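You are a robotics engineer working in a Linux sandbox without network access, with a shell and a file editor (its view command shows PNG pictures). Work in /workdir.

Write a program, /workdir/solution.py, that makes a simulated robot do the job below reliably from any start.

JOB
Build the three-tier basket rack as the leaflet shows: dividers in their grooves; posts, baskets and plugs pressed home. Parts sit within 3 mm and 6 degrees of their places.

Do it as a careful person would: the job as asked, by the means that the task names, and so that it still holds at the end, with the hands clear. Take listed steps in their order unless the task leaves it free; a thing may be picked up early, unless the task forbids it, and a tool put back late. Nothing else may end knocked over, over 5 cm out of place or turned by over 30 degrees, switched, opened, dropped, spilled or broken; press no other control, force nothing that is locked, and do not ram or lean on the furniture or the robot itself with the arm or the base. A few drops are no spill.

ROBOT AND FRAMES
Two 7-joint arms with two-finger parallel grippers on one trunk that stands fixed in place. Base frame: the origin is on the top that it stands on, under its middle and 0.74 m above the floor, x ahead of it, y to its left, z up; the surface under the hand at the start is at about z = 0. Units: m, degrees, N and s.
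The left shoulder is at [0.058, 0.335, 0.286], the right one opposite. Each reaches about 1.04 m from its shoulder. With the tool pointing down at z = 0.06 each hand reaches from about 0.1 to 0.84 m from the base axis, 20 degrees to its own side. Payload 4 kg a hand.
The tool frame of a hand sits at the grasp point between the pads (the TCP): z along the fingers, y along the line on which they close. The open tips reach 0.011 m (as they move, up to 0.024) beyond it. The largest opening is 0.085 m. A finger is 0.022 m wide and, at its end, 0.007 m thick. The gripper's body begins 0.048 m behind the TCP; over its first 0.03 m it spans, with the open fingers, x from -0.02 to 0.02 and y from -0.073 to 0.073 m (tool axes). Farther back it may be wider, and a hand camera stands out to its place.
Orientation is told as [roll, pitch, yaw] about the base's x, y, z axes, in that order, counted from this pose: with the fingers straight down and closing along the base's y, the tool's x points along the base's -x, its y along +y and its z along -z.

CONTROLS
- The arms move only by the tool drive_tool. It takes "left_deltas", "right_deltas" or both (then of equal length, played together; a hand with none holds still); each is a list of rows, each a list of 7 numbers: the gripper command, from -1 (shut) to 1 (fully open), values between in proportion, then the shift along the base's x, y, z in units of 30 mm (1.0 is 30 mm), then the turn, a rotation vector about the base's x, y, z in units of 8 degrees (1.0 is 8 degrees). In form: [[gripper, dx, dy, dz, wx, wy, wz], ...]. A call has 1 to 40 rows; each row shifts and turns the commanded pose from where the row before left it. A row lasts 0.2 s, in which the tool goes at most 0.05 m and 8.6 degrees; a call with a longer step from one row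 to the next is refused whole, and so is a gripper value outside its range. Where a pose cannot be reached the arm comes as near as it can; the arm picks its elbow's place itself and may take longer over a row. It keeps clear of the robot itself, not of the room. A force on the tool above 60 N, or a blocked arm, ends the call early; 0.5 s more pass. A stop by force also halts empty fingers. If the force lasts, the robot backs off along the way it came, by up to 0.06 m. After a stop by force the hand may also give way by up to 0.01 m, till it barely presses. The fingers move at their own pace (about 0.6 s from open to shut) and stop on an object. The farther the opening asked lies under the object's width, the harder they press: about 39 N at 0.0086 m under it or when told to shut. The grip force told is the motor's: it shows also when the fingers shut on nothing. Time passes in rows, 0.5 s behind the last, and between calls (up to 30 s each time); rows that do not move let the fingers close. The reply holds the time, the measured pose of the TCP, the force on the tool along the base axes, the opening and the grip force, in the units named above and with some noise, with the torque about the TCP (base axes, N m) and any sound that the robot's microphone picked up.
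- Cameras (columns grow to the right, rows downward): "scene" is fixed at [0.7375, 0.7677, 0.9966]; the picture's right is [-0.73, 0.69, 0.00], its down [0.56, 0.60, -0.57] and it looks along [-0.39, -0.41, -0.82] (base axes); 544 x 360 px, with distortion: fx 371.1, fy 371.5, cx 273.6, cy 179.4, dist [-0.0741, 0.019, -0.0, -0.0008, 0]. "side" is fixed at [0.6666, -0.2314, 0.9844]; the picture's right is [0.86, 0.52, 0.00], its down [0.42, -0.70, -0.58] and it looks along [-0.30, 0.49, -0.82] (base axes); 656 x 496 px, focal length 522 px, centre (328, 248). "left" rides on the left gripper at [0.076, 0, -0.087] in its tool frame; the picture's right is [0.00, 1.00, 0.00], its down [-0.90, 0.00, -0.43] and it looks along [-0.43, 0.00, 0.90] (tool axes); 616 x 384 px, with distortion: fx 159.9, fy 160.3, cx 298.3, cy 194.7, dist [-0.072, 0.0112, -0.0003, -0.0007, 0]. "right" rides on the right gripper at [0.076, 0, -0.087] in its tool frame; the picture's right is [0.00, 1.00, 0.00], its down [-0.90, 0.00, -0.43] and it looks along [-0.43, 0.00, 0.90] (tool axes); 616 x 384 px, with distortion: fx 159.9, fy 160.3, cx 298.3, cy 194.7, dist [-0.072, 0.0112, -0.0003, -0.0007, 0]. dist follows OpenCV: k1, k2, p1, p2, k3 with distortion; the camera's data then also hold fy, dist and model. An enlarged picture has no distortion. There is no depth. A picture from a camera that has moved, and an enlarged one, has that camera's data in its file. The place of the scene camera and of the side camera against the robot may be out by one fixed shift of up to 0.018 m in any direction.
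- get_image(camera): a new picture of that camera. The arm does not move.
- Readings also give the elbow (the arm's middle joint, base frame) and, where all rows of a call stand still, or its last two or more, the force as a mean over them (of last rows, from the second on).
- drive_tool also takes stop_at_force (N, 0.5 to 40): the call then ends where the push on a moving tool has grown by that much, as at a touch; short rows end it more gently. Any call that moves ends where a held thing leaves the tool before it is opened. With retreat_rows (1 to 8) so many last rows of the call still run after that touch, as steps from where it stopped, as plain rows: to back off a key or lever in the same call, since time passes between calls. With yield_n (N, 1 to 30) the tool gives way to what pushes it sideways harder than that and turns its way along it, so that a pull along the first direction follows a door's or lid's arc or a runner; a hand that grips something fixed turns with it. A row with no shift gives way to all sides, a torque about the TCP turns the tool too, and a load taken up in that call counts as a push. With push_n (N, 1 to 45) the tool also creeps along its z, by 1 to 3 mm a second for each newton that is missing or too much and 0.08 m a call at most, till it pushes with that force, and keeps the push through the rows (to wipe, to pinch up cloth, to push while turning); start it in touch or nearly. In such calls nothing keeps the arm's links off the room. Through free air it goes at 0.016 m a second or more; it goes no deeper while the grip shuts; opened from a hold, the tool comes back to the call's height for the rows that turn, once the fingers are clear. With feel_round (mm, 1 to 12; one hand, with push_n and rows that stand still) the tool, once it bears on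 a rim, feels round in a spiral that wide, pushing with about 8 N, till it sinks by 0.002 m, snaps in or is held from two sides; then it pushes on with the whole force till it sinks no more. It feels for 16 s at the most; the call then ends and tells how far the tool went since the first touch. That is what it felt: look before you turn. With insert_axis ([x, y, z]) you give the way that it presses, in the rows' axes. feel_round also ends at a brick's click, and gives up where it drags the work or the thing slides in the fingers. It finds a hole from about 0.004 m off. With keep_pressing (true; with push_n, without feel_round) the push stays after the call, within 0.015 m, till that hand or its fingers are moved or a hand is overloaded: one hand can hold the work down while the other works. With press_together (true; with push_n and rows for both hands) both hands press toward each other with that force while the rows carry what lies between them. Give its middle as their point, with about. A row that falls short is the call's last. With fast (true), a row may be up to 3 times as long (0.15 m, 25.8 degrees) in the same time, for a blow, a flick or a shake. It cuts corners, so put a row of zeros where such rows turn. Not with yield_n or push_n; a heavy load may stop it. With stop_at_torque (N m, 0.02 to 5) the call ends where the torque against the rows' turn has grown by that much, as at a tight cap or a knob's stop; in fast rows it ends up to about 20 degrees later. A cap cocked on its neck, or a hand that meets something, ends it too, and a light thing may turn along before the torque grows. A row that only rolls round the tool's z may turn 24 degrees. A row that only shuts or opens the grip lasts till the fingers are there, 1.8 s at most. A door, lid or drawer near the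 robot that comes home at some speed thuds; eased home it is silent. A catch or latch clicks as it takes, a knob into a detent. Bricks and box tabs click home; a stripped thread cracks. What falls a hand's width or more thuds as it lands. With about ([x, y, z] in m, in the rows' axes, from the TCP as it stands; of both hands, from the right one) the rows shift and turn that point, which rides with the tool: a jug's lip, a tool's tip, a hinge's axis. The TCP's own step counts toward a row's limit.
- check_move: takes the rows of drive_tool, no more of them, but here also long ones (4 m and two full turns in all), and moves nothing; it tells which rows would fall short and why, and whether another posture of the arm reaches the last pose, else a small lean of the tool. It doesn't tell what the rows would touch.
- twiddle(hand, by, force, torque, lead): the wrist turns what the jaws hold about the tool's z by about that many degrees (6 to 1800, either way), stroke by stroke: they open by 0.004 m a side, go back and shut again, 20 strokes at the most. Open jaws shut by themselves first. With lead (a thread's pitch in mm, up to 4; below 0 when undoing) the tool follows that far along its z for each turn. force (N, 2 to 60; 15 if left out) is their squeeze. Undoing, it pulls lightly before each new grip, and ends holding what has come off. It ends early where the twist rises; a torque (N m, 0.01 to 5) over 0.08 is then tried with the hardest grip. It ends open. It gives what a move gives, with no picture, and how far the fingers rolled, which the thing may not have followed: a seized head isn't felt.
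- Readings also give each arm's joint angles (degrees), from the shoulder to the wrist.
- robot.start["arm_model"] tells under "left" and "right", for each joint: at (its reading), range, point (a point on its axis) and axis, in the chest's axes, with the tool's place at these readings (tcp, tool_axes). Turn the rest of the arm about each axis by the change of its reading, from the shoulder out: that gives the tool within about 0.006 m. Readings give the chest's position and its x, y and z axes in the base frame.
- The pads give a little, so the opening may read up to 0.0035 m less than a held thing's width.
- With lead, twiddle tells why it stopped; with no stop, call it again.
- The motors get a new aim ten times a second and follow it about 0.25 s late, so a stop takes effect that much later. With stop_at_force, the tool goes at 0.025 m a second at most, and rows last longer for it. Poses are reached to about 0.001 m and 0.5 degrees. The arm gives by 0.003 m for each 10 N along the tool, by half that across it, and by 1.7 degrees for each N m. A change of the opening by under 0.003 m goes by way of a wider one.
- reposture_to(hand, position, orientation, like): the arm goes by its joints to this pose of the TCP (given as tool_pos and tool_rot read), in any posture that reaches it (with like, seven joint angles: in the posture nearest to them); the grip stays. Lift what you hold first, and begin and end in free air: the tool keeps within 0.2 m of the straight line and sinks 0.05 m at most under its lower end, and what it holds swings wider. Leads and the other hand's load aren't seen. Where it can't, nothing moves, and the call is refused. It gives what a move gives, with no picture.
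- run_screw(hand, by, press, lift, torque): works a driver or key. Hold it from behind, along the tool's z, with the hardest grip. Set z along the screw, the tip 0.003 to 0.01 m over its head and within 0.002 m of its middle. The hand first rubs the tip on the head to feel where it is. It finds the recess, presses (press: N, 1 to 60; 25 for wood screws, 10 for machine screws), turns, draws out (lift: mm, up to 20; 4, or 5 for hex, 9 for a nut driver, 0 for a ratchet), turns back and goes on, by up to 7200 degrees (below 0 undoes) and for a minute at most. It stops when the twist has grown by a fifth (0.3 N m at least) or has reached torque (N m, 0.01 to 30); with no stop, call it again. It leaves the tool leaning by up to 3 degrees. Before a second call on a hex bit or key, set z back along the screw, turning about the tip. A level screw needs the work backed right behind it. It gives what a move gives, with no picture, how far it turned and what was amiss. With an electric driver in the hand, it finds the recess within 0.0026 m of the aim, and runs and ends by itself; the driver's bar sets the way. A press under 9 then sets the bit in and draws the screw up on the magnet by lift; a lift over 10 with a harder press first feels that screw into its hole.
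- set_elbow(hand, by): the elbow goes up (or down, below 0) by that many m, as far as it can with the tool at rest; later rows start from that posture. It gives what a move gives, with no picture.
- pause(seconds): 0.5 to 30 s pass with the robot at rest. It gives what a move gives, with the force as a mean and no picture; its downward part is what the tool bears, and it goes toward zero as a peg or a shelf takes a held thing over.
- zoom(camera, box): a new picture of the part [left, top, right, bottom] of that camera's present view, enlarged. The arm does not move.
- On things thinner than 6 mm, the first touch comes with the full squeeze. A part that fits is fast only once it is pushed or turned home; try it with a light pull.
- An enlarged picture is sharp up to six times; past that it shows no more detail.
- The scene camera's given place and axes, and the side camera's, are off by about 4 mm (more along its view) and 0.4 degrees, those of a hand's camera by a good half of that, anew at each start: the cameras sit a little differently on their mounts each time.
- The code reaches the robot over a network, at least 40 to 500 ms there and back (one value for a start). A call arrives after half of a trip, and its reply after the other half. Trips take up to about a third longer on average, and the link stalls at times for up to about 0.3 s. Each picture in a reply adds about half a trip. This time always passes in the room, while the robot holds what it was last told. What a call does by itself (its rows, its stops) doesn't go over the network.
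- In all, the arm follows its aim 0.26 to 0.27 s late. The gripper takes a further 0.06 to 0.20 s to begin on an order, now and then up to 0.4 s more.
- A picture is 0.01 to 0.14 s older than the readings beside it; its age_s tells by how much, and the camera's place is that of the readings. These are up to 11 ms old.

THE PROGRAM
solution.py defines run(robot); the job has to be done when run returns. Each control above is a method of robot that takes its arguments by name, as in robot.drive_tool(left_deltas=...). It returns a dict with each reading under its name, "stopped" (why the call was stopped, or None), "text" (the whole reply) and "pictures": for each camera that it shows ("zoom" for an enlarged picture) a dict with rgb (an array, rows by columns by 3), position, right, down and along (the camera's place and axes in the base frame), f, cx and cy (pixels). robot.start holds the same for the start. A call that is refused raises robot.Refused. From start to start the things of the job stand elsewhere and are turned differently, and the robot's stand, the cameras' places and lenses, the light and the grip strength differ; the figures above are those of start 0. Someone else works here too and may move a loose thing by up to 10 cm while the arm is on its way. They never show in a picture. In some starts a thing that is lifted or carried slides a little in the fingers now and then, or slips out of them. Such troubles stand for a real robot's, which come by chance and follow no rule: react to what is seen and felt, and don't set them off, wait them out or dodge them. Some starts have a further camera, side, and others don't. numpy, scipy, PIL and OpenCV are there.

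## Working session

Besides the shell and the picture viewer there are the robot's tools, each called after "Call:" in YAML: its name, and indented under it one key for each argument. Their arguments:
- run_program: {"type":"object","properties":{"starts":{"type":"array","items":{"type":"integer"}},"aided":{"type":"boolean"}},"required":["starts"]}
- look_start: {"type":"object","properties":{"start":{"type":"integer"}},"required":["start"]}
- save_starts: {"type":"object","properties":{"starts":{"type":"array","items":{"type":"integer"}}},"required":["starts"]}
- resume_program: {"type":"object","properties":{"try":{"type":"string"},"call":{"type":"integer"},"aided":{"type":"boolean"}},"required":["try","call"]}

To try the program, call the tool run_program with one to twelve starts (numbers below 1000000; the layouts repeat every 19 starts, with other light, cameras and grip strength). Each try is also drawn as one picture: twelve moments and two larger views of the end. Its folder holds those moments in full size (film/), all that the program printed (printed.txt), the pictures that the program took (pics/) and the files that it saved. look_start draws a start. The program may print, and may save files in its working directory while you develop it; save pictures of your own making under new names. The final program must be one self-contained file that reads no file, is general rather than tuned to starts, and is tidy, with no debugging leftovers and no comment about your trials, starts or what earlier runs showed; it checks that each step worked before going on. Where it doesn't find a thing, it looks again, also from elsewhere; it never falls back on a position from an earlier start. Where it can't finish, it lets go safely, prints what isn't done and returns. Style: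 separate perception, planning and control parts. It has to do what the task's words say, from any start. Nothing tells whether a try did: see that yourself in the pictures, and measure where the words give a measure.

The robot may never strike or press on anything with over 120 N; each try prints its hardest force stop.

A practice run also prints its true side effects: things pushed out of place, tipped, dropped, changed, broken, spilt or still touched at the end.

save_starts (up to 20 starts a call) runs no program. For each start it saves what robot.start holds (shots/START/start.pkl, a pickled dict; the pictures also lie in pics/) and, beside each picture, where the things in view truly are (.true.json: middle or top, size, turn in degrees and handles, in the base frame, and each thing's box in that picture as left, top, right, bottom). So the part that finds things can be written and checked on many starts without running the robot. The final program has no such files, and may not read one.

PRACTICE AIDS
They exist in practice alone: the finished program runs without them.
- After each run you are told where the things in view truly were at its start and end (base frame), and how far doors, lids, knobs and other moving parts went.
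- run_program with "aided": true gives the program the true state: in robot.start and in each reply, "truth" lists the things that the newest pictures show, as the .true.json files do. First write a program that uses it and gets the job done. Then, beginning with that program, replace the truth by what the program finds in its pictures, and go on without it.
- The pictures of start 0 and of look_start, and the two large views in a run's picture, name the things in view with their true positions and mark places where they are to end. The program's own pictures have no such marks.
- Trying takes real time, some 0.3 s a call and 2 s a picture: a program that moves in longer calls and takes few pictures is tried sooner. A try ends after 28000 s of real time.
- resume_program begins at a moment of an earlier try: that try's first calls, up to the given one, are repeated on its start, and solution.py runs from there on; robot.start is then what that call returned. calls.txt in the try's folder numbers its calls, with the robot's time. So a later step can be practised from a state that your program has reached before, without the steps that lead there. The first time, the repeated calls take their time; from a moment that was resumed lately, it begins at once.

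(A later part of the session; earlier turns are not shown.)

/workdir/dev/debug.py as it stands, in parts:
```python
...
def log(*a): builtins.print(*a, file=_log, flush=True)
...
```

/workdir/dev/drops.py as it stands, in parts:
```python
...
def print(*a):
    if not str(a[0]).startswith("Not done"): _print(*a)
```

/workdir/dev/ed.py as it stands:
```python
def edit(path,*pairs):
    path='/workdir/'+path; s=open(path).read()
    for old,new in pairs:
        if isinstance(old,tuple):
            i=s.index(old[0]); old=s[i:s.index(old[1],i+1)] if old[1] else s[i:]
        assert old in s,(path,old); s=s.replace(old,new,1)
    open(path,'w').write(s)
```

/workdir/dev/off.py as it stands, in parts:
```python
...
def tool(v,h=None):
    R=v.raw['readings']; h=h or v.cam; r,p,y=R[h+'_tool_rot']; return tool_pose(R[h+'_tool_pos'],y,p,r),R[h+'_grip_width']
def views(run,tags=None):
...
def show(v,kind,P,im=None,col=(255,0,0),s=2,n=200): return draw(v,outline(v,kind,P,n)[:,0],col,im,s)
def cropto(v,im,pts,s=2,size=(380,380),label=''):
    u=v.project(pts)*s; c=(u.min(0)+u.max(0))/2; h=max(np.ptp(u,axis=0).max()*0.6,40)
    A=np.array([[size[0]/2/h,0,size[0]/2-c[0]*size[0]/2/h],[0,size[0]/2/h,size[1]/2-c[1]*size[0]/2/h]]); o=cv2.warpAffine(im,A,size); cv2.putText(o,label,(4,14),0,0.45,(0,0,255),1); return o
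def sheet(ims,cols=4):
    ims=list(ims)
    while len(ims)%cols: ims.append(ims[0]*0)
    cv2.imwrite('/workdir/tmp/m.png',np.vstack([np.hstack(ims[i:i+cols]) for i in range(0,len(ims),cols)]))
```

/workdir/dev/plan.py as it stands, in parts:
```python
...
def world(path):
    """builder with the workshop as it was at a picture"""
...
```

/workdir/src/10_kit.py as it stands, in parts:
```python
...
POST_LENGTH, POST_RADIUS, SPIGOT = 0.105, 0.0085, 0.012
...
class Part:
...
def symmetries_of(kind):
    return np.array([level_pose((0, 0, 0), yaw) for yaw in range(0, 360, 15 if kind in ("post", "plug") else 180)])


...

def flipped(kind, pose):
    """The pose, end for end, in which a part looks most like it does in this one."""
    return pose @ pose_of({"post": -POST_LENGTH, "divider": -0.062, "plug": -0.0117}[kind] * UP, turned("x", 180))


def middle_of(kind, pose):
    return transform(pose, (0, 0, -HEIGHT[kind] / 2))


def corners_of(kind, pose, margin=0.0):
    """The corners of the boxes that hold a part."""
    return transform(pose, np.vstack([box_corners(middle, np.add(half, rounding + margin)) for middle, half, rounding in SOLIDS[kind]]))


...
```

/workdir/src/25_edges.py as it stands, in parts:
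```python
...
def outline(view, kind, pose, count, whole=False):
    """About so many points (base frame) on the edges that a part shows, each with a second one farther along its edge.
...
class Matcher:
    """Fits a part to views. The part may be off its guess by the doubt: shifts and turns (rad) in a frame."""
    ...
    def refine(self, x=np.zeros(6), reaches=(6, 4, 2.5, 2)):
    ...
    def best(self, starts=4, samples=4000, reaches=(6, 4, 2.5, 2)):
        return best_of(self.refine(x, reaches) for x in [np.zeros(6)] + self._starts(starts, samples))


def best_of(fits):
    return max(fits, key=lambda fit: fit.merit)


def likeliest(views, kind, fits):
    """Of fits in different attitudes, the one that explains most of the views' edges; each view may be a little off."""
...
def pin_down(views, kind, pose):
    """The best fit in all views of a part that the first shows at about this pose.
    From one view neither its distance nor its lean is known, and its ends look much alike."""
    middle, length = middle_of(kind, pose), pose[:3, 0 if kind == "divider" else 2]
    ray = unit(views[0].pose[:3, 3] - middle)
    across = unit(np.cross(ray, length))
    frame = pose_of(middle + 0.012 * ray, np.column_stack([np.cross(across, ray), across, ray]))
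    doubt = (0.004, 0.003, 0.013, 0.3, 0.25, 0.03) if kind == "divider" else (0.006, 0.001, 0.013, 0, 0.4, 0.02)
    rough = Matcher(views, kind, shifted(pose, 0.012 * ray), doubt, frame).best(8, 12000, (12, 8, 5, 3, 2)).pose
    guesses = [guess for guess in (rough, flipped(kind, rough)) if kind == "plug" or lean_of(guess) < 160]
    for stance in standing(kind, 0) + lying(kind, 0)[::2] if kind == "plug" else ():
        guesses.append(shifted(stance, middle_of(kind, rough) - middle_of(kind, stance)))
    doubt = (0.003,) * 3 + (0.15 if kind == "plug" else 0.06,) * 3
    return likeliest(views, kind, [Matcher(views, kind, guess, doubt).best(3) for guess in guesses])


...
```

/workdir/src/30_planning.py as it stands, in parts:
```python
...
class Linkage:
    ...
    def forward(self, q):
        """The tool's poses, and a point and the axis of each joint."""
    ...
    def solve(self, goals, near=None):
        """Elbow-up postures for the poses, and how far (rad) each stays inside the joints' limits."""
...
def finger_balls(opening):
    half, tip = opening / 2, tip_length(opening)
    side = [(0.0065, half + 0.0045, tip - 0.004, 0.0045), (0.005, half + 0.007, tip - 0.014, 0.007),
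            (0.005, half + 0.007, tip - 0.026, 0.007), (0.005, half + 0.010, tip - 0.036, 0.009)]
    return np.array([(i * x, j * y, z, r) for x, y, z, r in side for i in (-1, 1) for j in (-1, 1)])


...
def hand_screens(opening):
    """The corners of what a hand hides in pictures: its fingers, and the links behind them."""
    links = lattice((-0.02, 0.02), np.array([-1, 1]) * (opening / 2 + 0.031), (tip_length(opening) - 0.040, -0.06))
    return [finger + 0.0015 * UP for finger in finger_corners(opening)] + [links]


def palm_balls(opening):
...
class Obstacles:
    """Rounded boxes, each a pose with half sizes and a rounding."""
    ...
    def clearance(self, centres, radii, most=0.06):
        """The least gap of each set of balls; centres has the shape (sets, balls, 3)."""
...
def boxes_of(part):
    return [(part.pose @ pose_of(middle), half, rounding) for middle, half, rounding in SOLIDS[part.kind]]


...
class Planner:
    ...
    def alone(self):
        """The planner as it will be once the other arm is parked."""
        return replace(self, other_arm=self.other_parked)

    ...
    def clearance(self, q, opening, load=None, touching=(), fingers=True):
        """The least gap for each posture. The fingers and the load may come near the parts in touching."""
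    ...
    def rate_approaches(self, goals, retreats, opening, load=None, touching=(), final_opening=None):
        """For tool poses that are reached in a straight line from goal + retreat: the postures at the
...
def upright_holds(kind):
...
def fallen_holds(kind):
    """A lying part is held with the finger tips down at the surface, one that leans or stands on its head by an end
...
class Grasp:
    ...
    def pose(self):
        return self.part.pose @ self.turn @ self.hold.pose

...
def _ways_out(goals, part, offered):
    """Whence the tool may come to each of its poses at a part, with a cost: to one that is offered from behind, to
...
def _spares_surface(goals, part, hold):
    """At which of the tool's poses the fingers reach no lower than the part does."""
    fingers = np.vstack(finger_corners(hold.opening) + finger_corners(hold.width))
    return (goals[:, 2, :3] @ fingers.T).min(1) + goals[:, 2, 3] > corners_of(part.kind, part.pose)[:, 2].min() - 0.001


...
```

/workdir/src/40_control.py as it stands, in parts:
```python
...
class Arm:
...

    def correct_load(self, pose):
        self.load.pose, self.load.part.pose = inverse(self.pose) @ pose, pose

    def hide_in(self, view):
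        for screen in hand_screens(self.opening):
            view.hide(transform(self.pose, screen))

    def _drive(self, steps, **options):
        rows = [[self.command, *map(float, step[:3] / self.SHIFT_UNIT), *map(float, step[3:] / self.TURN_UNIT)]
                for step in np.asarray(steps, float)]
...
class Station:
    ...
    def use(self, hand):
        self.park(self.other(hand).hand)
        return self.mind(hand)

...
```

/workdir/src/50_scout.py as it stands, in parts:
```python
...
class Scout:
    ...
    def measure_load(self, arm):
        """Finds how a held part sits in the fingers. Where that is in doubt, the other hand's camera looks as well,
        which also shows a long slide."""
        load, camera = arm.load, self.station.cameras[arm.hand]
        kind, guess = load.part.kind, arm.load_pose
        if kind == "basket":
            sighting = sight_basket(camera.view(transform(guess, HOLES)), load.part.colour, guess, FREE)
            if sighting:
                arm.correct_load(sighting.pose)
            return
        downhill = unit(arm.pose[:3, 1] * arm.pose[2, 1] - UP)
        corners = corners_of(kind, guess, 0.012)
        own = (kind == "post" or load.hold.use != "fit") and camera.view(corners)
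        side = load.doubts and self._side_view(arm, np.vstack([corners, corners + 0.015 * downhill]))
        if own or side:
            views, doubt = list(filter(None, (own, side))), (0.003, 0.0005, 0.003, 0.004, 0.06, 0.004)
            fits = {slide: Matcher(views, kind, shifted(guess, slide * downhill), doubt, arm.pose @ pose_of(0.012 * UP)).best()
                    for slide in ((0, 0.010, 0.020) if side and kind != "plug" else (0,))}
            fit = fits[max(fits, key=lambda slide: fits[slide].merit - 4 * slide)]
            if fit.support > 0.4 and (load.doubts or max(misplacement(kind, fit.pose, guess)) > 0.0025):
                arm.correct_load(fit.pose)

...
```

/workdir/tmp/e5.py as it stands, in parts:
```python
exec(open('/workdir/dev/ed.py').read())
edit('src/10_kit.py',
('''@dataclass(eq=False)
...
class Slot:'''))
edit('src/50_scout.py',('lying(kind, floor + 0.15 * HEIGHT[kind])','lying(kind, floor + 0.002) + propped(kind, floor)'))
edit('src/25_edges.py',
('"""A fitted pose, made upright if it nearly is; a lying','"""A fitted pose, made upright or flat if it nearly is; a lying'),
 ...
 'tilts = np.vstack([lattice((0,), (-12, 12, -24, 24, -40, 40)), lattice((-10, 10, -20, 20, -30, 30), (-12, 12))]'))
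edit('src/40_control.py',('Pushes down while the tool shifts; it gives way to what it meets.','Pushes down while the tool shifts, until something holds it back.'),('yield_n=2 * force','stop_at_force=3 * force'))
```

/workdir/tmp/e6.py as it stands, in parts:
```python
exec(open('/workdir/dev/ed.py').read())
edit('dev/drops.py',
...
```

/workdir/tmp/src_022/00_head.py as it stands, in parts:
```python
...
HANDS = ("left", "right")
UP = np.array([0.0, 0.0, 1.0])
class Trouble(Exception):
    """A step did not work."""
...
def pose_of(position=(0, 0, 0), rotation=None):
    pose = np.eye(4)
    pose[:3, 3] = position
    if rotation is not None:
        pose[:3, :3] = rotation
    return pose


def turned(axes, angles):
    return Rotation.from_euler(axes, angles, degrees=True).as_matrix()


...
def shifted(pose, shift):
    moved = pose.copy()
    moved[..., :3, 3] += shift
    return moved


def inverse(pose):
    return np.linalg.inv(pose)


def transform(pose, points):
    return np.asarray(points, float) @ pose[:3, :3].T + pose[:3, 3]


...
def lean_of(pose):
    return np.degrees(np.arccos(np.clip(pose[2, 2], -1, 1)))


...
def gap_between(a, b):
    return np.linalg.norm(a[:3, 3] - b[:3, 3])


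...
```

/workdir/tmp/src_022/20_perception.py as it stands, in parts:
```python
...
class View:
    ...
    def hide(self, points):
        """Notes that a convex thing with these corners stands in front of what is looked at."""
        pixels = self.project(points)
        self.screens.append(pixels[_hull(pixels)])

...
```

```bash
cd /workdir && cat > tmp/flip1.py <<'EOF'
exec(open('/workdir/dev/off.py').read())
rows=[]
for run in sys.argv[1:]:
    V=views(run,('_side_view','measure_load'))
    for i,v in enumerate(V):
        L=v.raw.get('load')
        if v.tag!='_side_view' or not L or L[0]!='post': continue
        hand=L[3] if len(L)>3 else [h for h in HANDS if h!=v.cam][0]
        T,w=tool(v,hand)
        for c in hand_screens(w): v.hide(transform(T,c))
        vs=[v]
        if i and V[i-1].tag=='measure_load' and V[i-1].run==v.run and gap_between(tool(V[i-1],hand)[0],T)<0.002: vs=[V[i-1],v]
        doubt=(0.003, 0.0005, 0.003, 0.004, 0.06, 0.004); fr=T@pose_of(0.012*UP)
        a=Matcher(vs,'post',L[2],doubt,fr).best(); b=Matcher(vs,'post',flipped('post',a.pose),doubt,fr).best()
        def evidence(view, pose):
            fit = Matcher([view], 'post', pose, (0.001, 0.001, 0.001, 0.02, 0.02, 0.02)).refine()
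            return (fit.support - 0.25) * len(outline(view, 'post', fit.pose, 140)) / 40
        ev=[evidence(x,a.pose)-evidence(x,b.pose) for x in vs]
        print(v.path[-17:],len(vs),f'lean {lean_of(L[2]):4.0f} {a.support:.2f} {b.support:.2f}',np.round(ev,2),f'{a.merit-b.merit+np.mean(ev):.2f}',flush=True)
EOF
OMP_NUM_THREADS=1 python tmp/flip1.py '029_*' '022_*' '021_*' 2>&1 | tail -80
```

```text
029_start62/c0237 2 lean    0 0.56 0.53 [0.07 0.21] 0.16
029_start63/c0256 2 lean    0 0.61 0.52 [0.2  0.21] 0.30
029_start63/c0297 2 lean    0 0.62 0.50 [0.27 0.23] 0.36
029_start68/c0163 2 lean    0 0.52 0.50 [-0.02  0.12] 0.03
029_start68/c0299 2 lean    0 0.59 0.56 [-0.07  0.22] 0.11
029_start69/c0272 2 lean   64 0.60 0.43 [0.27 0.19] 0.41
029_start69/c0287 2 lean    0 0.72 0.66 [0.01 0.13] 0.10
029_start70/c0240 2 lean   64 0.36 0.32 [0.1  0.18] 0.21
029_start70/c0254 2 lean    0 0.49 0.58 [-0.21  0.1 ] -0.12
029_start70/c0279 2 lean    0 0.48 0.60 [-0.16 -0.34] -0.37
029_start70/c0316 2 lean    0 0.45 0.58 [-0.08 -0.31] -0.27
029_start72/c0302 2 lean   67 0.55 0.36 [0.64 0.7 ] 0.83
029_start73/c0313 2 lean    0 0.42 0.40 [0.02 0.02] 0.03
029_start73/c0374 2 lean   67 0.55 0.37 [0.57 0.54] 0.73
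029_start73/c0392 2 lean    0 0.42 0.44 [0.21 0.14] 0.14
029_start73/c0430 2 lean    0 0.50 0.45 [ 0.35 -0.02] 0.20
022_start50/c0146 2 lean   38 0.68 0.37 [-0.22  0.45] 0.43
022_start50/c0162 2 lean    0 0.47 0.45 [-0.09  0.09] 0.01
022_start51/c0155 2 lean   38 0.59 0.42 [0.58 0.54] 0.74
022_start51/c0172 2 lean    0 0.62 0.60 [0.22 0.22] 0.20
022_start56/c0265 2 lean    0 0.63 0.53 [0.11 0.24] 0.28
022_start57/c0105 2 lean    0 0.58 0.58 [0.12 0.12] 0.12
022_start60/c0128 2 lean    0 0.51 0.53 [0.1  0.14] 0.11
021_start39/c0257 2 lean   67 0.54 0.43 [0.72 0.69] 0.81
021_start39/c0275 2 lean    0 0.64 0.55 [0.13 0.18] 0.24
021_start40/c0224 2 lean    0 0.54 0.56 [0.18 0.13] 0.13
021_start46/c0324 2 lean   63 0.59 0.44 [0.73 0.57] 0.79
021_start46/c0340 2 lean    0 0.50 0.49 [0.12 0.08] 0.11
021_start46/c0421 2 lean   67 0.71 0.38 [0.64 0.68] 0.99
021_start46/c0439 2 lean    0 0.59 0.53 [0.04 0.15] 0.15
```

```bash
cd /workdir && dev/f 029_start70 195 262 | cut -c1-200; cat > tmp/v.py <<'EOF'
exec(open('/workdir/dev/off.py').read())
V=[v for v in views('029_start70',('_side_view','measure_load')) if v.name in ('c0238','c0239','c0240','c0237','c0236','c0253','c0254','c0252','c0251')]
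ims=[]
for v in V:
    L=v.raw['load']; ims.append(cropto(v,show(v,'post',L[2]),corners_of('post',L[2],0.02),label=v.name))
sheet(ims)
EOF
python tmp/v.py
```

```text
 @pin_down post 0.33 [268.1 405.8 52.2] [119.5 89.5 119.4] mid [215.6 405.9 52.4] lean 90 from [218. 407. 47.] lean 90 (2.3s)
 @pin_down post 0.32 [271.2 205. 24.2] [-173.8 89.6 -174.4] mid [218.7 205.5 24.6] lean 90 from [213. 210. 35.] lean 90 (2.0s)
 @search post 0.40@[233, 84, 52] 0.40@[210, 77, 51] 0.40@[227, 91, 26] 0.38@[182, 93, 52] 0.37@[262, -66, 54] 0.37@[102, 31, 50] 0.34@[240, 19, 51] (1.7s)
 @pin_down post 0.30 [178.5 92.2 61. ] [ 91.6 86.8 -99.3] mid [230.1 82.2 61. ] lean 90 from [233. 84. 52.] lean 126 (1.9s)
 @search post 0.44@[167, 157, 24] 0.40@[74, 36, 20] 0.37@[239, 191, 21] 0.37@[189, 144, 21] 0.33@[173, 129, 20] 0.32@[296, 252, 22] 0.32@[79, 66, 21] (2.8s)
 @pin_down post 0.60 [182. 107.9 24. ] [-174.8 49.9 95.8] mid [182.7 148.1 57.7] lean 130 from [167. 157. 24.] lean 91 (2.0s)
 @find post [182. 107.9 24. ] [180. 50.1 89. ] (25.7s)
 @choose_grasp ===== post [0.182 0.1079 0.024 ] right hold 0.62 use=pass open=0.031 cost 3.56 (3.2s)
#231 t=605.8 r drive g=-0.27 d=[ 0.6 -0. -64. ] stop=6 -> [0.1827, 0.1412, 0.0851] [-0.2, 14.8, -91.0] F[0.2, 0.1, -0.7] w=0.0308 
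#232 t=607.0 r drive g=-0.27 d=[ 0. 0. -12.] stop=2.5 -> [0.1828, 0.1415, 0.0734] [-0.3, 14.8, -91.0] F[0.2, 0.0, 0.3] w=0.0308 
#234 t=612.4 r drive g=-1.00 d=[ 0. 0. 72.] stop=12 -> [0.183, 0.1417, 0.1455] [0.0, 15.1, -91.0] F[1.1, -0.5, -0.5] w=0.0165 
 @plan_offer [ 387.2 -156.8 287.5] [ 140.5 47.4 -128. ] (1.1s)
 TRUE pink basket [0.181, -0.027, 0.036] yaw 80.0 tilt 0
 TRUE short post [0.388, -0.134, 0.283] yaw 15.0 tilt 116
 @best post 0.34 [ 401.2 -100.3 302.4] [ 44.2 51.5 120.5] d=[-2. 0. 2.] [-0. -0.1 0. ] foot=[1.2 0.7 2.3] (0.2s)
 @best post 0.17 [ 395.8 -100. 291. ] [ 46.3 53.1 123.2] d=[ 0.1 -0. 0.5] [-0. 2.2 -0. ] foot=[ 1.5 -1.7 3.3] (0.1s)
 @best post 0.15 [392.3 -98.8 283.3] [ 44.2 51.6 120.6] d=[-0.8 -0.1 1.9] [-0. 0. -0.] foot=[1. 1.1 1.4] (0.2s)
#244 t=637.5 l drive g=-0.27 d=[ 11.3 -41.8 -24.7] stop=6 -> [0.3932, -0.1178, 0.2908] [-60.6, -2.9, 13.9] F[-0.1, 0.0, 0.8] w=0.0306 
#247 t=641.8 r drive g=-0.27 d=[ 9.2 -50.4 31.2] -> [0.3958, -0.2072, 0.3196] [39.5, -47.3, 52.0] F[-0.2, -0.2, -0.2] w=0.0318 
 TRUE short post [0.286, 0.41, 0.197] yaw -32.0 tilt 179
 @best post 0.49 [286. 409.3 240.5] [ 0.1 -0.4 -75.6] d=[ 0.3 -0.2 3.9] [-0. -0.4 0. ] foot=[-0. -1. 3.9] (0.2s)
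 @best post 0.48 [285.8 408.9 232.9] [ 0. -4.5 -75.6] d=[ 0.6 -0.5 6.3] [-0.1 -4.5 0. ] foot=[ 1.6 -8.7 6.6] (0.1s)
 @best post 0.28 [286. 409.1 216. ] [ 0.1 -1.5 -75.6] d=[ 0.5 -0.3 -0.6] [-0. -1.5 0. ] foot=[ 0.5 -3.2 -0.6] (0.1s)
 @sight_basket blue 48 [217.5 300.3 72.2] [-0.1 0. 89.6] d=[-0.3 1.4 -0. ] [ 0. -0. 0.2] (0.0s)
 @bring seat [284.2 409.9 165.2] [ 0. -0. -75.4] (0.8s)
#257 t=670.6 l drive g=-1.00 d=[ 0. 0. -27.] stop=4 -> [0.2844, 0.4105, 0.1433] [0.1, -31.5, -75.4] F[-1.0, 0.1, 1.0] w=0.0165 STOP
#258 t=672.5 l drive g=-1.00 d=[0. 0. 0.] push=14 -> [0.2846, 0.4107, 0.1431] [0.4, -31.8, -75.5] F[-1.2, -0.4, 14.6] w=0.0165 
 @entered post True at [ 0.4 -0.1 2.2]
#260 t=676.6 l drive g=-0.27 d=[ 0. 0. 72.] -> [0.2841, 0.4113, 0.2112] [0.4, -31.7, -75.6] F[-0.4, 0.3, 0.2] w=0.0307 
```

View /workdir/tmp/m.png

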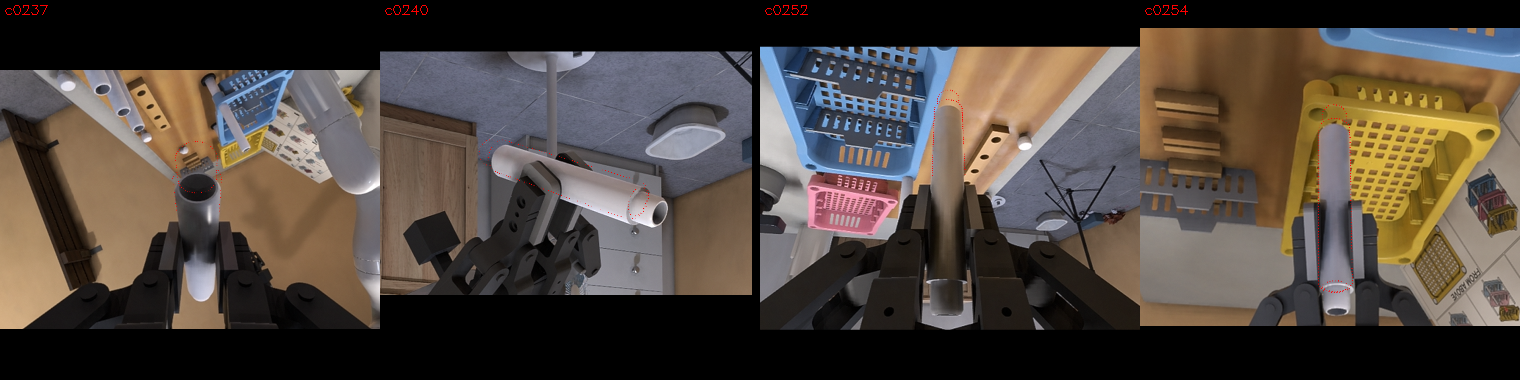

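```bash
cd /workdir && python - <<'EOF'
exec(open('/workdir/dev/ed.py').read())
edit('src/10_kit.py',(('def flipped(kind, pose):','def middle_of'),'''def flips_of(kind, pose):
    """The poses, end for end, in which a part looks much as it does in this one."""
    depths = {"post": (POST_LENGTH, POST_LENGTH - SPIGOT), "divider": (0.062,), "plug": (0.0117,)}[kind]
    return [pose @ pose_of(-depth * UP, turned("x", 180)) for depth in depths]


'''))
edit('src/25_edges.py',('(rough, flipped(kind, rough))','(rough, *flips_of(kind, rough))'))
EOF
grep -n "flipped\|def middle_of" src/*.py; cat dev/ed.py; sed -i 's/b=Matcher(vs,.post.,flipped(.post.,a.pose),doubt,fr).best()/b=best_of(Matcher(vs,"post",g,doubt,fr).best() for g in flips_of("post",a.pose))/' tmp/flip1.py; OMP_NUM_THREADS=1 python tmp/flip1.py '029_*' '022_*' '021_*' 2>&1 | tail -80
```

```text
src/10_kit.py:103:def middle_of(kind, pose):
def edit(path,*pairs):
    path='/workdir/'+path; s=open(path).read()
    for old,new in pairs:
        if isinstance(old,tuple):
            i=s.index(old[0]); old=s[i:s.index(old[1],i+1)] if old[1] else s[i:]
        assert old in s,(path,old); s=s.replace(old,new,1)
    open(path,'w').write(s)
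029_start62/c0237 2 lean    0 0.56 0.61 [0.04 0.25] 0.10
029_start63/c0256 2 lean    0 0.61 0.57 [0.19 0.25] 0.26
029_start63/c0297 2 lean    0 0.62 0.58 [0.21 0.25] 0.27
029_start68/c0163 2 lean    0 0.52 0.51 [0.07 0.14] 0.07
029_start68/c0299 2 lean    0 0.59 0.58 [0.   0.24] 0.14
029_start69/c0272 2 lean   64 0.60 0.43 [0.27 0.19] 0.41
029_start69/c0287 2 lean    0 0.72 0.70 [0.08 0.16] 0.11
029_start70/c0240 2 lean   64 0.36 0.60 [-0.33 -0.68] -0.75
029_start70/c0254 2 lean    0 0.49 0.65 [-0.03 -0.19] -0.28
029_start70/c0279 2 lean    0 0.48 0.60 [-0.16 -0.34] -0.37
029_start70/c0316 2 lean    0 0.45 0.60 [-0.1  -0.32] -0.35
029_start72/c0302 2 lean   67 0.55 0.39 [0.63 0.53] 0.70
029_start73/c0313 2 lean    0 0.42 0.47 [0.35 0.09] 0.16
029_start73/c0374 2 lean   67 0.55 0.41 [0.52 0.31] 0.55
029_start73/c0392 2 lean    0 0.42 0.52 [0.29 0.05] 0.04
029_start73/c0430 2 lean    0 0.50 0.54 [ 0.47 -0.2 ] 0.10
022_start50/c0146 2 lean   38 0.68 0.50 [-0.03  0.27] 0.30
022_start50/c0162 2 lean    0 0.47 0.45 [-0.09  0.09] 0.01
022_start51/c0155 2 lean   38 0.59 0.42 [0.27 0.45] 0.53
022_start51/c0172 2 lean    0 0.62 0.67 [0.3  0.13] 0.11
022_start56/c0265 2 lean    0 0.63 0.60 [0.05 0.23] 0.17
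022_start57/c0105 2 lean    0 0.58 0.58 [0.12 0.12] 0.12
022_start60/c0128 2 lean    0 0.51 0.53 [0.1  0.14] 0.11
021_start39/c0257 2 lean   67 0.54 0.43 [0.72 0.69] 0.81
021_start39/c0275 2 lean    0 0.64 0.61 [0.18 0.14] 0.19
021_start40/c0224 2 lean    0 0.54 0.57 [0.14 0.25] 0.16
021_start46/c0324 2 lean   63 0.59 0.44 [0.73 0.57] 0.79
021_start46/c0340 2 lean    0 0.50 0.57 [0.06 0.09] 0.01
021_start46/c0421 2 lean   67 0.71 0.44 [0.6  0.38] 0.75
021_start46/c0439 2 lean    0 0.59 0.53 [0.04 0.15] 0.15
```

```bash
cd /workdir && python - <<'EOF'
exec(open('/workdir/dev/ed.py').read())
edit('src/50_scout.py',('''            if fit.support > 0.4 and (load.doubts or''','''            if side and kind == "post":
                rival = best_of(Matcher(views, kind, flip, doubt, pads).best() for flip in flips_of(kind, fit.pose))
                fit = likeliest(views, kind, [fit, replace(rival, merit=rival.merit - 0.13)])
            if fit.support > 0.4 and (load.doubts or'''),
('''            views, doubt = list(filter(None, (own, side))), (0.003, 0.0005, 0.003, 0.004, 0.06, 0.004)
''','''            views, pads = list(filter(None, (own, side))), arm.pose @ pose_of(0.012 * UP)
            doubt = (0.003, 0.0005, 0.003, 0.004, 0.06, 0.004)
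'''),('doubt, arm.pose @ pose_of(0.012 * UP)).best()','doubt, pads).best()'),
('''which also shows a long slide."""''','''which also shows a long slide, and which end of a post is which."""'''))
edit('src/40_control.py',(('    def correct_load','    def hide_in'),'''    def correct_load(self, pose):
        """Takes note of where the load truly is. If that is end for end, its hold serves another use."""
        load, change = self.load, inverse(self.load_pose) @ pose
        load.pose, load.part.pose = load.pose @ change, pose
        if change[2, 2] < 0:
            load.hold, load.taken_from = replace(load.hold, use="pass" if load.hold.use == "fit" else "move"), load.taken_from @ change
            raise Trouble(f"the {load.part.name} is held by its other end")

'''))
EOF
grep -n "@find\|@DROP\|PRINT" runs/029_start70/log.txt | tail -12 | cut -c1-170;  grep -n "@find\|@DROP\|PRINT" runs/029_start67/log.txt | head -14 | cut -c1-170; grep -n "@find\|@DROP\|PRINT" runs/029_start69/log.txt | head -40 | cut -c1-170; cat dev/cover.py; cat dev/why.py
```

```text
516:PRINT post on the blue basket: the post is not in its place
617:  @find post [272.9 390.9  37.1] [-0.  89.9 25. ] (30.7s)
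632:  @DROP post at [0.3378 0.3065 0.2383]
636:PRINT post on the blue basket: the post slipped from the fingers
648:  @find post [333.5 319.1 118.5] [0.  0.  0.2] (4.8s)
683:  @DROP post at [0.2596 0.1031 0.2212]
688:PRINT post on the blue basket: the post slipped from the fingers
700:  @find post [251.4 114.1 117.2] [ 0.   0.  -0.2] (4.7s)
736:  @DROP post at [0.306  0.2798 0.1991]
741:PRINT post on the blue basket: the post slipped from the fingers
753:  @find post [313.  286.8 118.5] [0.  0.  0.3] (4.5s)
774:PRINT Stopped: window (1, 3, 4, 5) passed.
520:  @DROP divider at [0.226  0.3008 0.3611]
524:PRINT divider on the yellow basket: the divider slipped from the fingers
530:  @find divider [220.1 298.3 287.4] [-0.  -0.2 -0.5] (0.2s)
576:  @DROP plug at [0.3093 0.1942 0.3308]
581:PRINT plug on the yellow basket: the plug slipped from the fingers
604:  @find plug [312.  213.3  23.1] [ 180.    86.7 -137.3] (11.2s)
618:  @DROP plug at [0.4275 0.191  0.281 ]
623:PRINT plug on the yellow basket: the plug slipped from the fingers
640:  @find plug [471.7  89.7   1.8] [179.9   1.8   0.8] (8.8s)
706:  @DROP plug at [0.414  0.1185 0.2296]
711:PRINT plug on the yellow basket: the plug slipped from the fingers
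724:  @find plug [364.8 170.2  27.5] [  0.   67.2 -54. ] (6.3s)
752:PRINT plug on the yellow basket: the plug cannot be taken where it is thought to be
775:  @find plug [311.8 214.   23.2] [ 0.  87.  39.3] (6.1s)
157:  @DROP divider at [0.4103 0.4983 0.1428]
161:PRINT divider on the blue basket: the divider slipped from the fingers
174:  @find divider [405.6 439.6  14.6] [90.   0.  -0.9] (8.9s)
261:  @DROP post at [0.2156 0.1826 0.2346]
265:PRINT post on the blue basket: the post slipped from the fingers
403:  @find post [ 92.7 141.2   8. ] [-180.    81.2   19.6] (49.5s)
465:  @DROP post at [0.2763 0.1362 0.2244]
469:PRINT post on the blue basket: the post slipped from the fingers
482:  @find post [251.5 123.6  20.3] [ -0.   89.9 -14.4] (4.8s)
488:PRINT post on the blue basket: the post was drawn into the open
501:  @find post [161.8 146.3  20.7] [180.   89.8 -13.7] (4.5s)
506:PRINT post on the blue basket: the post was drawn into the open
518:  @find post [161.7 146.4  20.6] [180.   89.9 -13.7] (4.8s)
523:PRINT post on the blue basket: the post was drawn into the open
536:  @find post [161.8 146.4  20.5] [180.   89.7 -13.6] (4.7s)
542:PRINT post on the blue basket: the post was drawn into the open
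555:  @find post [161.9 146.5  20.6] [-180.    89.9  -13.6] (5.0s)
560:PRINT post on the blue basket: the post was drawn into the open
572:  @find post [162.  146.5  20.6] [180.   89.9 -13.6] (5.0s)
582:PRINT post on the blue basket: the post was drawn into the open
594:  @find post [253.4 123.   22.2] [  0.   89.5 -13.5] (4.7s)
599:PRINT post on the blue basket: the post was drawn into the open
627:  @find post [170.  136.3  20.2] [180.   90.   -9.9] (10.7s)
640:  @DROP post at [0.3576 0.0276 0.21  ]
645:PRINT post on the blue basket: the post slipped from the fingers
657:  @find post [345.2  49.3 116.9] [0.  0.  0.8] (4.1s)
692:  @DROP post at [0.4207 0.1932 0.2099]
697:PRINT post on the blue basket: the post slipped from the fingers
709:  @find post [407.6 213.5 117. ] [0.  0.  0.7] (4.6s)
730:PRINT Stopped: window (1, 3, 4, 5) passed.
"""planning coverage over the resting poses of dev/fall.py"""
exec(open('/workdir/dev/plan.py').read())
from multiprocessing import Pool
def one(a):
    n,i=a; E=pickle.load(open(f'/workdir/tmp/rest_{n}.pk','rb'))[i]
    if E[2,3]<-.03: return n,i,'floor',0,0
    t=time.time(); B=stage(n); s=B.due_slots[0]; part=Part(s.kind,at_rest(E,Scout.GROUND_TOPS) if s.kind=='basket' else settled(s.kind,E),s.colour,examined=True); B.workshop.parts.append(part)
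    if any(has_entered(s.kind,E,q) for q in seats(B)): return n,i,'in',0,0
    p=B.plan_taking(part,seats(B))
    if not p:
        d=s.kind!='basket' and B.station.handiest({h:plan_drag(a.planner.alone(),a.posture,part) for h,a in B.station.arms.items()})
        return n,i,'drag' if d else 'none',0,time.time()-t
    return n,i,p[1].hold.use+('+' if p[1].cost>DETOUR and p[1].hold.use!='move' else ''),p[1].cost,time.time()-t
if __name__=='__main__':
    ns=list(eval(sys.argv[1])); N=int(sys.argv[2]) if len(sys.argv)>2 else 60
    with Pool(2) as P: R=P.map(one,[(n,i) for n in ns for i in range(N)],4)
    pickle.dump(R,open('/workdir/tmp/cover.pk','wb'))
    for n in ns:
        kind=stage(n).due_slots[0].kind; E=pickle.load(open(f'/workdir/tmp/rest_{n}.pk','rb')); r=[x for x in R if x[0]==n]
        print(n,kind,dict(Counter(x[2] for x in r)),f'time {np.mean([x[4] for x in r]):.1f}/{max(x[4] for x in r):.1f}')
        print('    ',' '.join(f'{x[1]}:{(middle_of(kind,E[x[1]])*1000).round().astype(int).tolist()}/{lean_of(E[x[1]]):.0f}'.replace(' ','') for x in r if x[2]=='none')[:600])
_pt = Builder.plan_taking
def _pt2(self, part, seats):
    r = _pt(self, part, seats)
    if not r: builtins.print('NO PLAN', part.name, ps(part.pose), [p.name for p in self.workshop.near(middle_of(part.kind, part.pose), 0.08)])
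    return r
Builder.plan_taking = _pt2
```

```bash
cd /workdir && sed -n 617,632p runs/029_start70/log.txt | cut -c1-150; sed -n 600,618p runs/029_start67/log.txt | cut -c1-150; cat > tmp/v.py <<'EOF'
exec(open('/workdir/dev/off.py').read())
import re
ims=[]
for run,line in (('029_start70',617),('029_start67',604),('029_start69',501)):
    L=open(f'/workdir/runs/{run}/log.txt').read().split('\n')[:line]
    ns=[int(re.match(r'#(\d+)',l).group(1)) for l in L if '_examine' in l][-3:]
    print(run,ns)
    ims+=[cv2.resize(cv2.imread(f'/workdir/runs/{run}/c{n:04d}.png'),(500,312)) for n in ns]
sheet(ims,3)
EOF
python tmp/v.py
```

```text
  @find post [272.9 390.9  37.1] [-0.  89.9 25. ] (30.7s)
  @choose_grasp ===== post [ 0.3486 -0.0585  0.1196] left hold 0.16 use=fit open=0.031 cost 1.76 (5.5s)
#416 t=1034.6 l repos err=[-0.3 -0.3 -0.1] dq=1.4 -> [0.3483, -0.0588, 0.1705] [-0.1, -10.1, 90.0] F[-0.3, 0.2, 0.6] T[0.0, -0.02, 0.01] w=0.0314 
#417 zoom left confirm
  @search post 0.78@[350, -58, 67] (0.1s)
  @search post  (0.0s)
  @confirm True [349.5 -58.4 119.6] [0. 0. 0.] (0.1s)
#418 t=1035.7 l repos err=[0.7 0.1 0. ] dq=0.1 -> [0.3502, -0.0583, 0.1706] [-0.1, -10.0, 90.0] F[0.1, -0.3, -0.4] T[-0.01, 0.0, 0.03] w=0.0314 
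#419 t=1040.2 l drive g=-0.27 d=[ -0.7  -0.1 -72. ] stop=6 -> [0.3495, -0.0584, 0.0983] [-0.1, -10.1, 90.0] F[-0.1, -0.3, 0.4] T[-0.01, 0.03, -0.03] w
#420 t=1041.5 l drive g=-1.00 d=[0. 0. 0.]  -> [0.3495, -0.0584, 0.0984] [-0.1, -10.1, 90.0] F[0.3, -0.5, 0.0] T[-0.02, 0.02, 0.02] w=0.0166 
#421 t=1045.8 l drive g=-1.00 d=[ 0.  0. 72.] stop=12 -> [0.349, -0.0581, 0.1703] [-0.1, -10.0, 90.0] F[-0.3, 0.5, -0.3] T[0.02, 0.02, 0.01] w=0.0166 
#422 t=1047.3 l repos err=[0.7 0.1 0.7] dq=0.5 -> [0.3503, -0.058, 0.2219] [0.0, -10.1, 90.0] F[0.5, 0.9, -0.4] T[0.06, -0.02, 0.02] w=0.0166 
#423 t=1048.5 l repos err=[-0.1  0.1 -0.3] dq=1.8 -> [0.2855, -0.106, 0.2209] [-0.1, -10.1, 90.0] F[0.9, 1.1, 0.0] T[-0.02, 0.02, 0.02] w=0.0166 
#424 t=1051.3 l repos err=[-0.  -0.   0.1] dq=0.6 -> [0.3475, 0.2207, 0.2161] [0.1, -10.1, 164.5] F[-0.2, 0.0, -0.1] T[0.04, -0.01, 0.0] w=0.0166 
#425 t=1052.8 l repos err=[-0.1  0.6 -0. ] dq=1.1 -> [0.338, 0.3065, 0.2171] [-0.1, -9.5, 164.8] F[0.1, 0.0, -0.7] T[0.04, -0.01, -0.02] w=0.0166 
  @DROP post at [0.3378 0.3065 0.2383]
#338 zoom right _examine
#339 t=738.3 r repos err=[0.3 0.4 0.3] dq=0.6 -> [0.3306, 0.1619, 0.2502] [0.0, -20.0, 120.0] F[-0.3, -0.3, 0.5] T[0.02, 0.04, -0.04] w=0.0852 
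#340 zoom right _examine
  @pin_down plug 0.59 [312.  213.3  23.1] [-136.    85.4  -93.2] mid [303.6 205.5  23.8] lean 93 from [305. 205.  24.] lean 90 (3.8s)
  @find plug [312.  213.3  23.1] [ 180.    86.7 -137.3] (11.2s)
  @choose_grasp ===== plug [0.4389 0.1882 0.035 ] right hold 0.00 use=fit open=0.040 cost 0.83 (5.3s)
#341 t=748.8 r drive g=-0.05 d=[0. 0. 0.]  -> [0.3305, 0.1619, 0.25] [0.0, -20.0, 120.0] F[-0.6, 0.1, 0.5] T[-0.02, -0.02, 0.02] w=0.0403 
#342 t=752.2 r repos err=[-0.2 -0.3 -0.1] dq=1.3 -> [0.4387, 0.1879, 0.0981] [-0.1, -0.1, 179.9] F[1.0, -0.6, 0.9] T[0.04, 0.01, 0.0] w=0.0403 
#343 zoom right confirm
  @search plug 0.95@[438, 188, 24] (0.1s)
  @search plug 0.55@[439, 188, 32] (0.0s)
  @confirm True [438.4 188.2  35.3] [0. 0. 0.] (0.1s)
#344 t=753.4 r repos err=[ 0.2 -0.3 -0. ] dq=0.2 -> [0.4386, 0.1879, 0.0985] [-0.1, -0.1, 179.8] F[0.0, 0.3, 0.1] T[-0.04, -0.03, -0.02] w=0.0403 
#345 t=756.6 r drive g=-0.05 d=[ -0.2   0.3 -50. ] stop=6 -> [0.4391, 0.1884, 0.0484] [-0.1, -0.1, 179.8] F[0.6, -0.1, -0.4] T[0.03, -0.03, 0.01] w=0.
#346 t=757.7 r drive g=-1.00 d=[0. 0. 0.]  -> [0.4391, 0.1884, 0.0486] [-0.1, -0.1, 179.8] F[-0.4, -0.6, 0.7] T[-0.02, -0.03, -0.02] w=0.02 
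#347 t=761.0 r drive g=-1.00 d=[ 0.  0. 50.] stop=12 -> [0.439, 0.1882, 0.0986] [-0.1, -0.1, 179.8] F[0.6, 1.0, -0.2] T[0.02, 0.0, 0.02] w=0.02 
#348 t=763.6 r repos err=[-0.5 -0.2  0. ] dq=0.5 -> [0.438, 0.1884, 0.2887] [-0.1, -0.1, 179.8] F[0.7, 0.9, 1.4] T[-0.01, -0.01, -0.01] w=0.02 
#349 t=764.5 r repos err=[0.4 0.4 0.1] dq=0.6 -> [0.4282, 0.191, 0.2943] [-0.1, -0.1, 178.8] F[1.0, -0.1, -1.2] T[-0.03, -0.03, 0.03] w=0.02 
  @DROP plug at [0.4275 0.191  0.281 ]
029_start70 [410, 412, 415]
029_start67 [332, 338, 340]
029_start69 [324, 326, 328]
```

View /workdir/tmp/m.png

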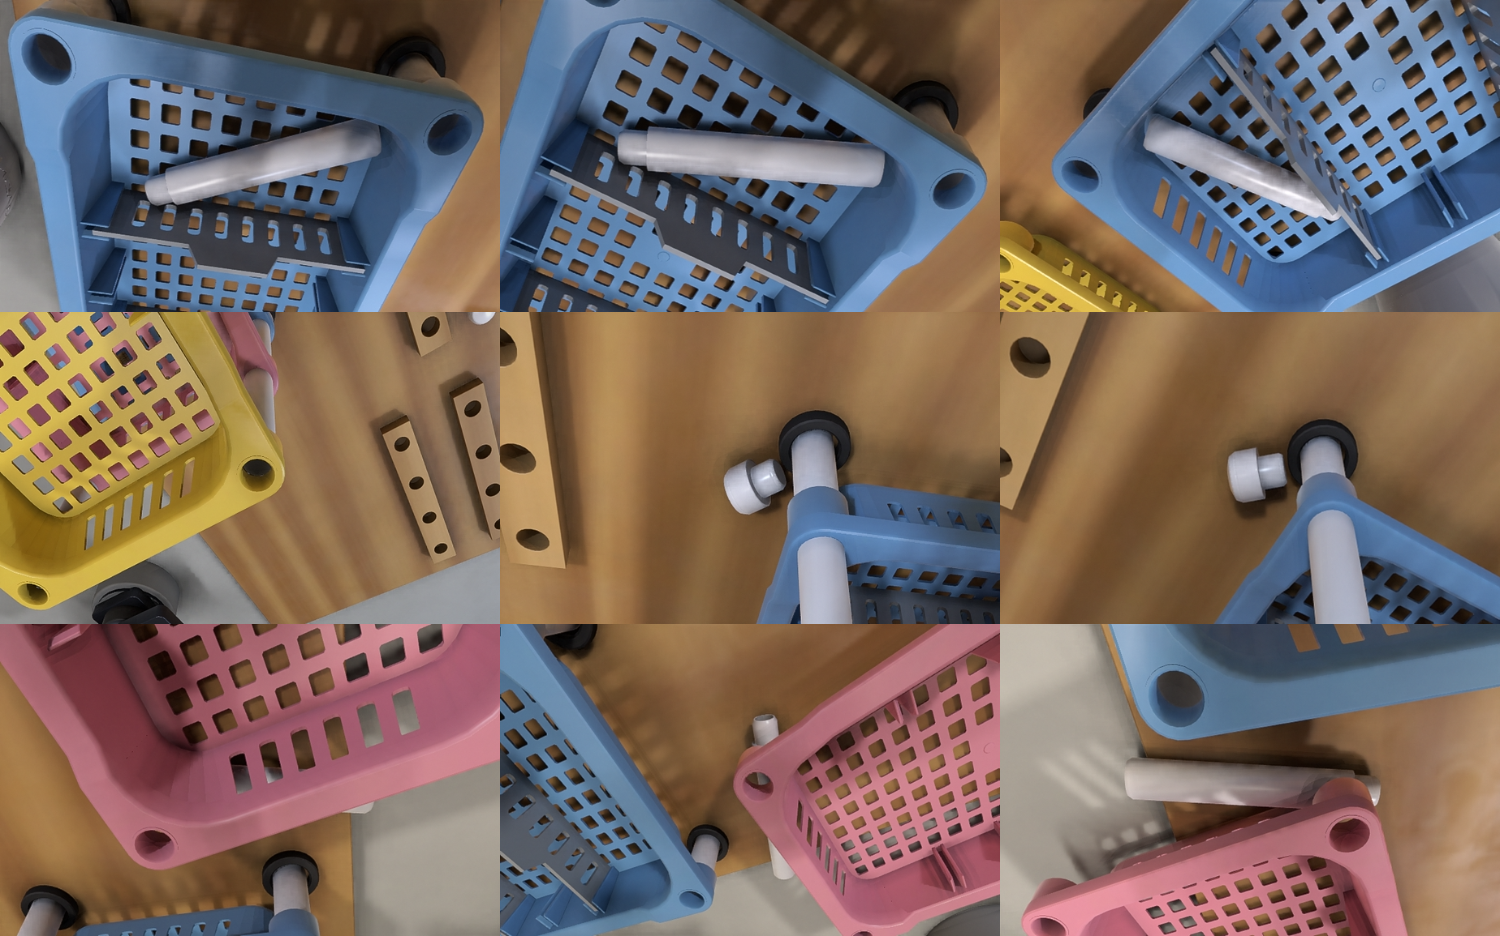

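```bash
cd /workdir && cat > dev/why.py <<'EOF'
exec(open('/workdir/dev/plan.py').read())
def P_(p,e): return pose_of(np.array(p)/1000,Rotation.from_euler('xyz',e,degrees=True).as_matrix())
def blockers(pl,q,opening,touching):
    poses,points,_=pl.linkage.forward(q); W=pl.workshop; out=[]
    for nm,balls in (('fing',finger_balls(opening)),('palm',palm_balls(opening))):
        c=transform(poses[0],balls[:,:3])[None]
        for p in W.parts:
            if nm=='fing' and (p in touching or p is W.ground): continue
            out.append((Obstacles(boxes_of(p)).clearance(c,balls[:,3])[0],nm,p.name))
        out.append((Obstacles(W.fixtures).clearance(c,balls[:,3])[0],nm,'fixture'))
    return min(out)
def why(B,part,top=12):
    rows=[]
    for h,arm in B.station.arms.items():
        pl=arm.planner.alone()
        for k,hold in enumerate(upright_holds(part.kind)+fallen_holds(part.kind)):
            turns=symmetries_of(part.kind); turns=turns[_spares_surface(part.pose@turns@hold.pose,part,hold)]
            if not len(turns): continue
            goals=part.pose@turns@hold.pose
            for r,extra in _ways_out(goals,part,False):
                g=shifted(goals,0.008*hold.feels*UP); _,m=pl.rate_approaches(g,r,hold.opening,None,[part]); i=m.argmax()
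                rows.append((m[i],h,k,hold.use,hold.opening,extra,g[i],r[i]))
    for m,h,k,use,op,extra,g,r in sorted(rows,key=lambda x:-x[0])[:top]:
        pl=B.station.arms[h].planner.alone(); q,s=pl.linkage.solve(np.array([shifted(g,a*r) for a in (0,.33,.66,1)]))
        b=min(blockers(pl,x,op,[part]) for x in q)
        print(f'{m*1000:.1f} {h} {k} {use} {op:.3f} {extra} z={g[:3,2].round(2)} slack {np.degrees(s.min()):.0f}',f'{b[0]*1000:.1f}',b[1:])
CASES={'70':('029_start70/c0415','post',P_((272.9,390.9,37.1),(0,89.9,25))),'67':('029_start67/c0340','plug',P_((312,213.3,23.1),(180,86.7,-137.3))),
 '69':('029_start69/c0328','post',P_((161.8,146.3,20.7),(180,89.8,-13.7)))}
def case(n):
    f,k,P=CASES[n]; B=world('/workdir/runs/'+f); part=Part(k,P,examined=True); B.workshop.parts.append(part); return B,part
if __name__=='__main__' and sys.argv[0].endswith('why.py'):
    for n in sys.argv[1:]:
        print('==',n); why(*case(n))
EOF
OMP_NUM_THREADS=1 python dev/why.py 70 67 69
```

```text
== 70
-1.3 left 79 pass 0.031 0 z=[-0.38 -0.18 -0.91] slack 3 -1.3 ('fing', 'blue basket')
-1.3 left 79 pass 0.031 3.0 z=[-0.38 -0.18 -0.91] slack 3 -1.3 ('fing', 'blue basket')
-1.3 right 43 pass 0.031 0 z=[ 0.  0. -1.] slack 3 -9.6 ('fing', 'divider')
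-1.3 right 44 pass 0.024 0 z=[ 0.  0. -1.] slack 3 -9.7 ('fing', 'divider')
-1.4 right 43 pass 0.031 3.0 z=[ 0.  0. -1.] slack 3 -9.6 ('fing', 'divider')
-1.4 right 44 pass 0.024 3.0 z=[ 0.  0. -1.] slack 3 -9.7 ('fing', 'divider')
-1.8 right 41 pass 0.031 0 z=[ 0.  0. -1.] slack 3 -9.6 ('fing', 'divider')
-1.8 right 42 pass 0.024 0 z=[ 0.  0. -1.] slack 3 -9.7 ('fing', 'divider')
-1.9 right 41 pass 0.031 3.0 z=[ 0.  0. -1.] slack 3 -9.6 ('fing', 'divider')
-1.9 right 42 pass 0.024 3.0 z=[ 0.  0. -1.] slack 3 -9.7 ('fing', 'divider')
-2.8 left 109 move 0.031 0 z=[ 0.  0. -1.] slack -6 -6.1 ('fing', 'blue basket')
-2.8 left 110 move 0.024 0 z=[ 0.  0. -1.] slack -6 -4.2 ('fing', 'blue basket')
== 67
-0.4 left 110 move 0.037 0 z=[-0.68  0.72 -0.17] slack 2 -62.0 ('palm', 'ground')
-0.4 left 111 move 0.030 0 z=[-0.68  0.72 -0.17] slack 2 -62.0 ('palm', 'ground')
-0.4 left 112 move 0.037 0 z=[-0.68  0.72 -0.17] slack 2 -23.1 ('palm', 'fixture')
-0.4 left 113 move 0.030 0 z=[-0.68  0.72 -0.17] slack 2 -23.1 ('palm', 'fixture')
-1.0 left 46 pass 0.027 0 z=[ 0.73  0.68 -0.06] slack 2 -47.8 ('palm', 'ground')
-1.0 left 47 pass 0.020 0 z=[ 0.73  0.68 -0.06] slack 2 -47.8 ('palm', 'ground')
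-1.0 left 48 pass 0.027 0 z=[ 0.73  0.68 -0.06] slack 2 -47.8 ('palm', 'ground')
-1.0 left 49 pass 0.020 0 z=[ 0.73  0.68 -0.06] slack 2 -47.8 ('palm', 'ground')
-1.5 right 110 move 0.037 3.0 z=[-0.63  0.65 -0.42] slack 41 -26.9 ('palm', 'ground')
-1.5 right 111 move 0.030 3.0 z=[-0.63  0.65 -0.42] slack 41 -26.9 ('palm', 'ground')
-1.7 right 143 move 0.030 3.0 z=[-0.32  0.28 -0.9 ] slack 46 -15.1 ('fing', 'blue basket')
-1.7 left 143 move 0.030 3.0 z=[-0.32  0.28 -0.9 ] slack 31 -15.1 ('fing', 'blue basket')
== 69
-0.0 left 91 move 0.031 0 z=[ 0. -0. -1.] slack -3 -12.7 ('fing', 'pink basket')
-0.0 left 92 move 0.024 0 z=[ 0. -0. -1.] slack -3 -11.2 ('fing', 'pink basket')
-0.0 left 89 move 0.031 3.0 z=[ 0. -0. -1.] slack -3 -12.7 ('fing', 'pink basket')
-0.0 left 90 move 0.024 3.0 z=[ 0. -0. -1.] slack -3 -11.2 ('fing', 'pink basket')
-0.1 left 91 move 0.031 3.0 z=[ 0. -0. -1.] slack -3 -12.7 ('fing', 'pink basket')
-0.1 left 92 move 0.024 3.0 z=[ 0. -0. -1.] slack -3 -11.2 ('fing', 'pink basket')
-1.1 right 41 pass 0.031 0 z=[ 0. -0. -1.] slack 35 -1.1 ('fing', 'pink basket')
-1.1 right 43 pass 0.031 0 z=[ 0. -0. -1.] slack 35 -1.1 ('fing', 'pink basket')
-1.1 right 41 pass 0.031 3.0 z=[ 0. -0. -1.] slack 35 -1.1 ('fing', 'pink basket')
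-1.1 right 43 pass 0.031 3.0 z=[ 0. -0. -1.] slack 35 -1.1 ('fing', 'pink basket')
-1.1 left 41 pass 0.031 3.0 z=[ 0. -0. -1.] slack 4 -1.1 ('fing', 'pink basket')
-1.1 left 43 pass 0.031 3.0 z=[ 0. -0. -1.] slack 4 -1.1 ('fing', 'pink basket')
```

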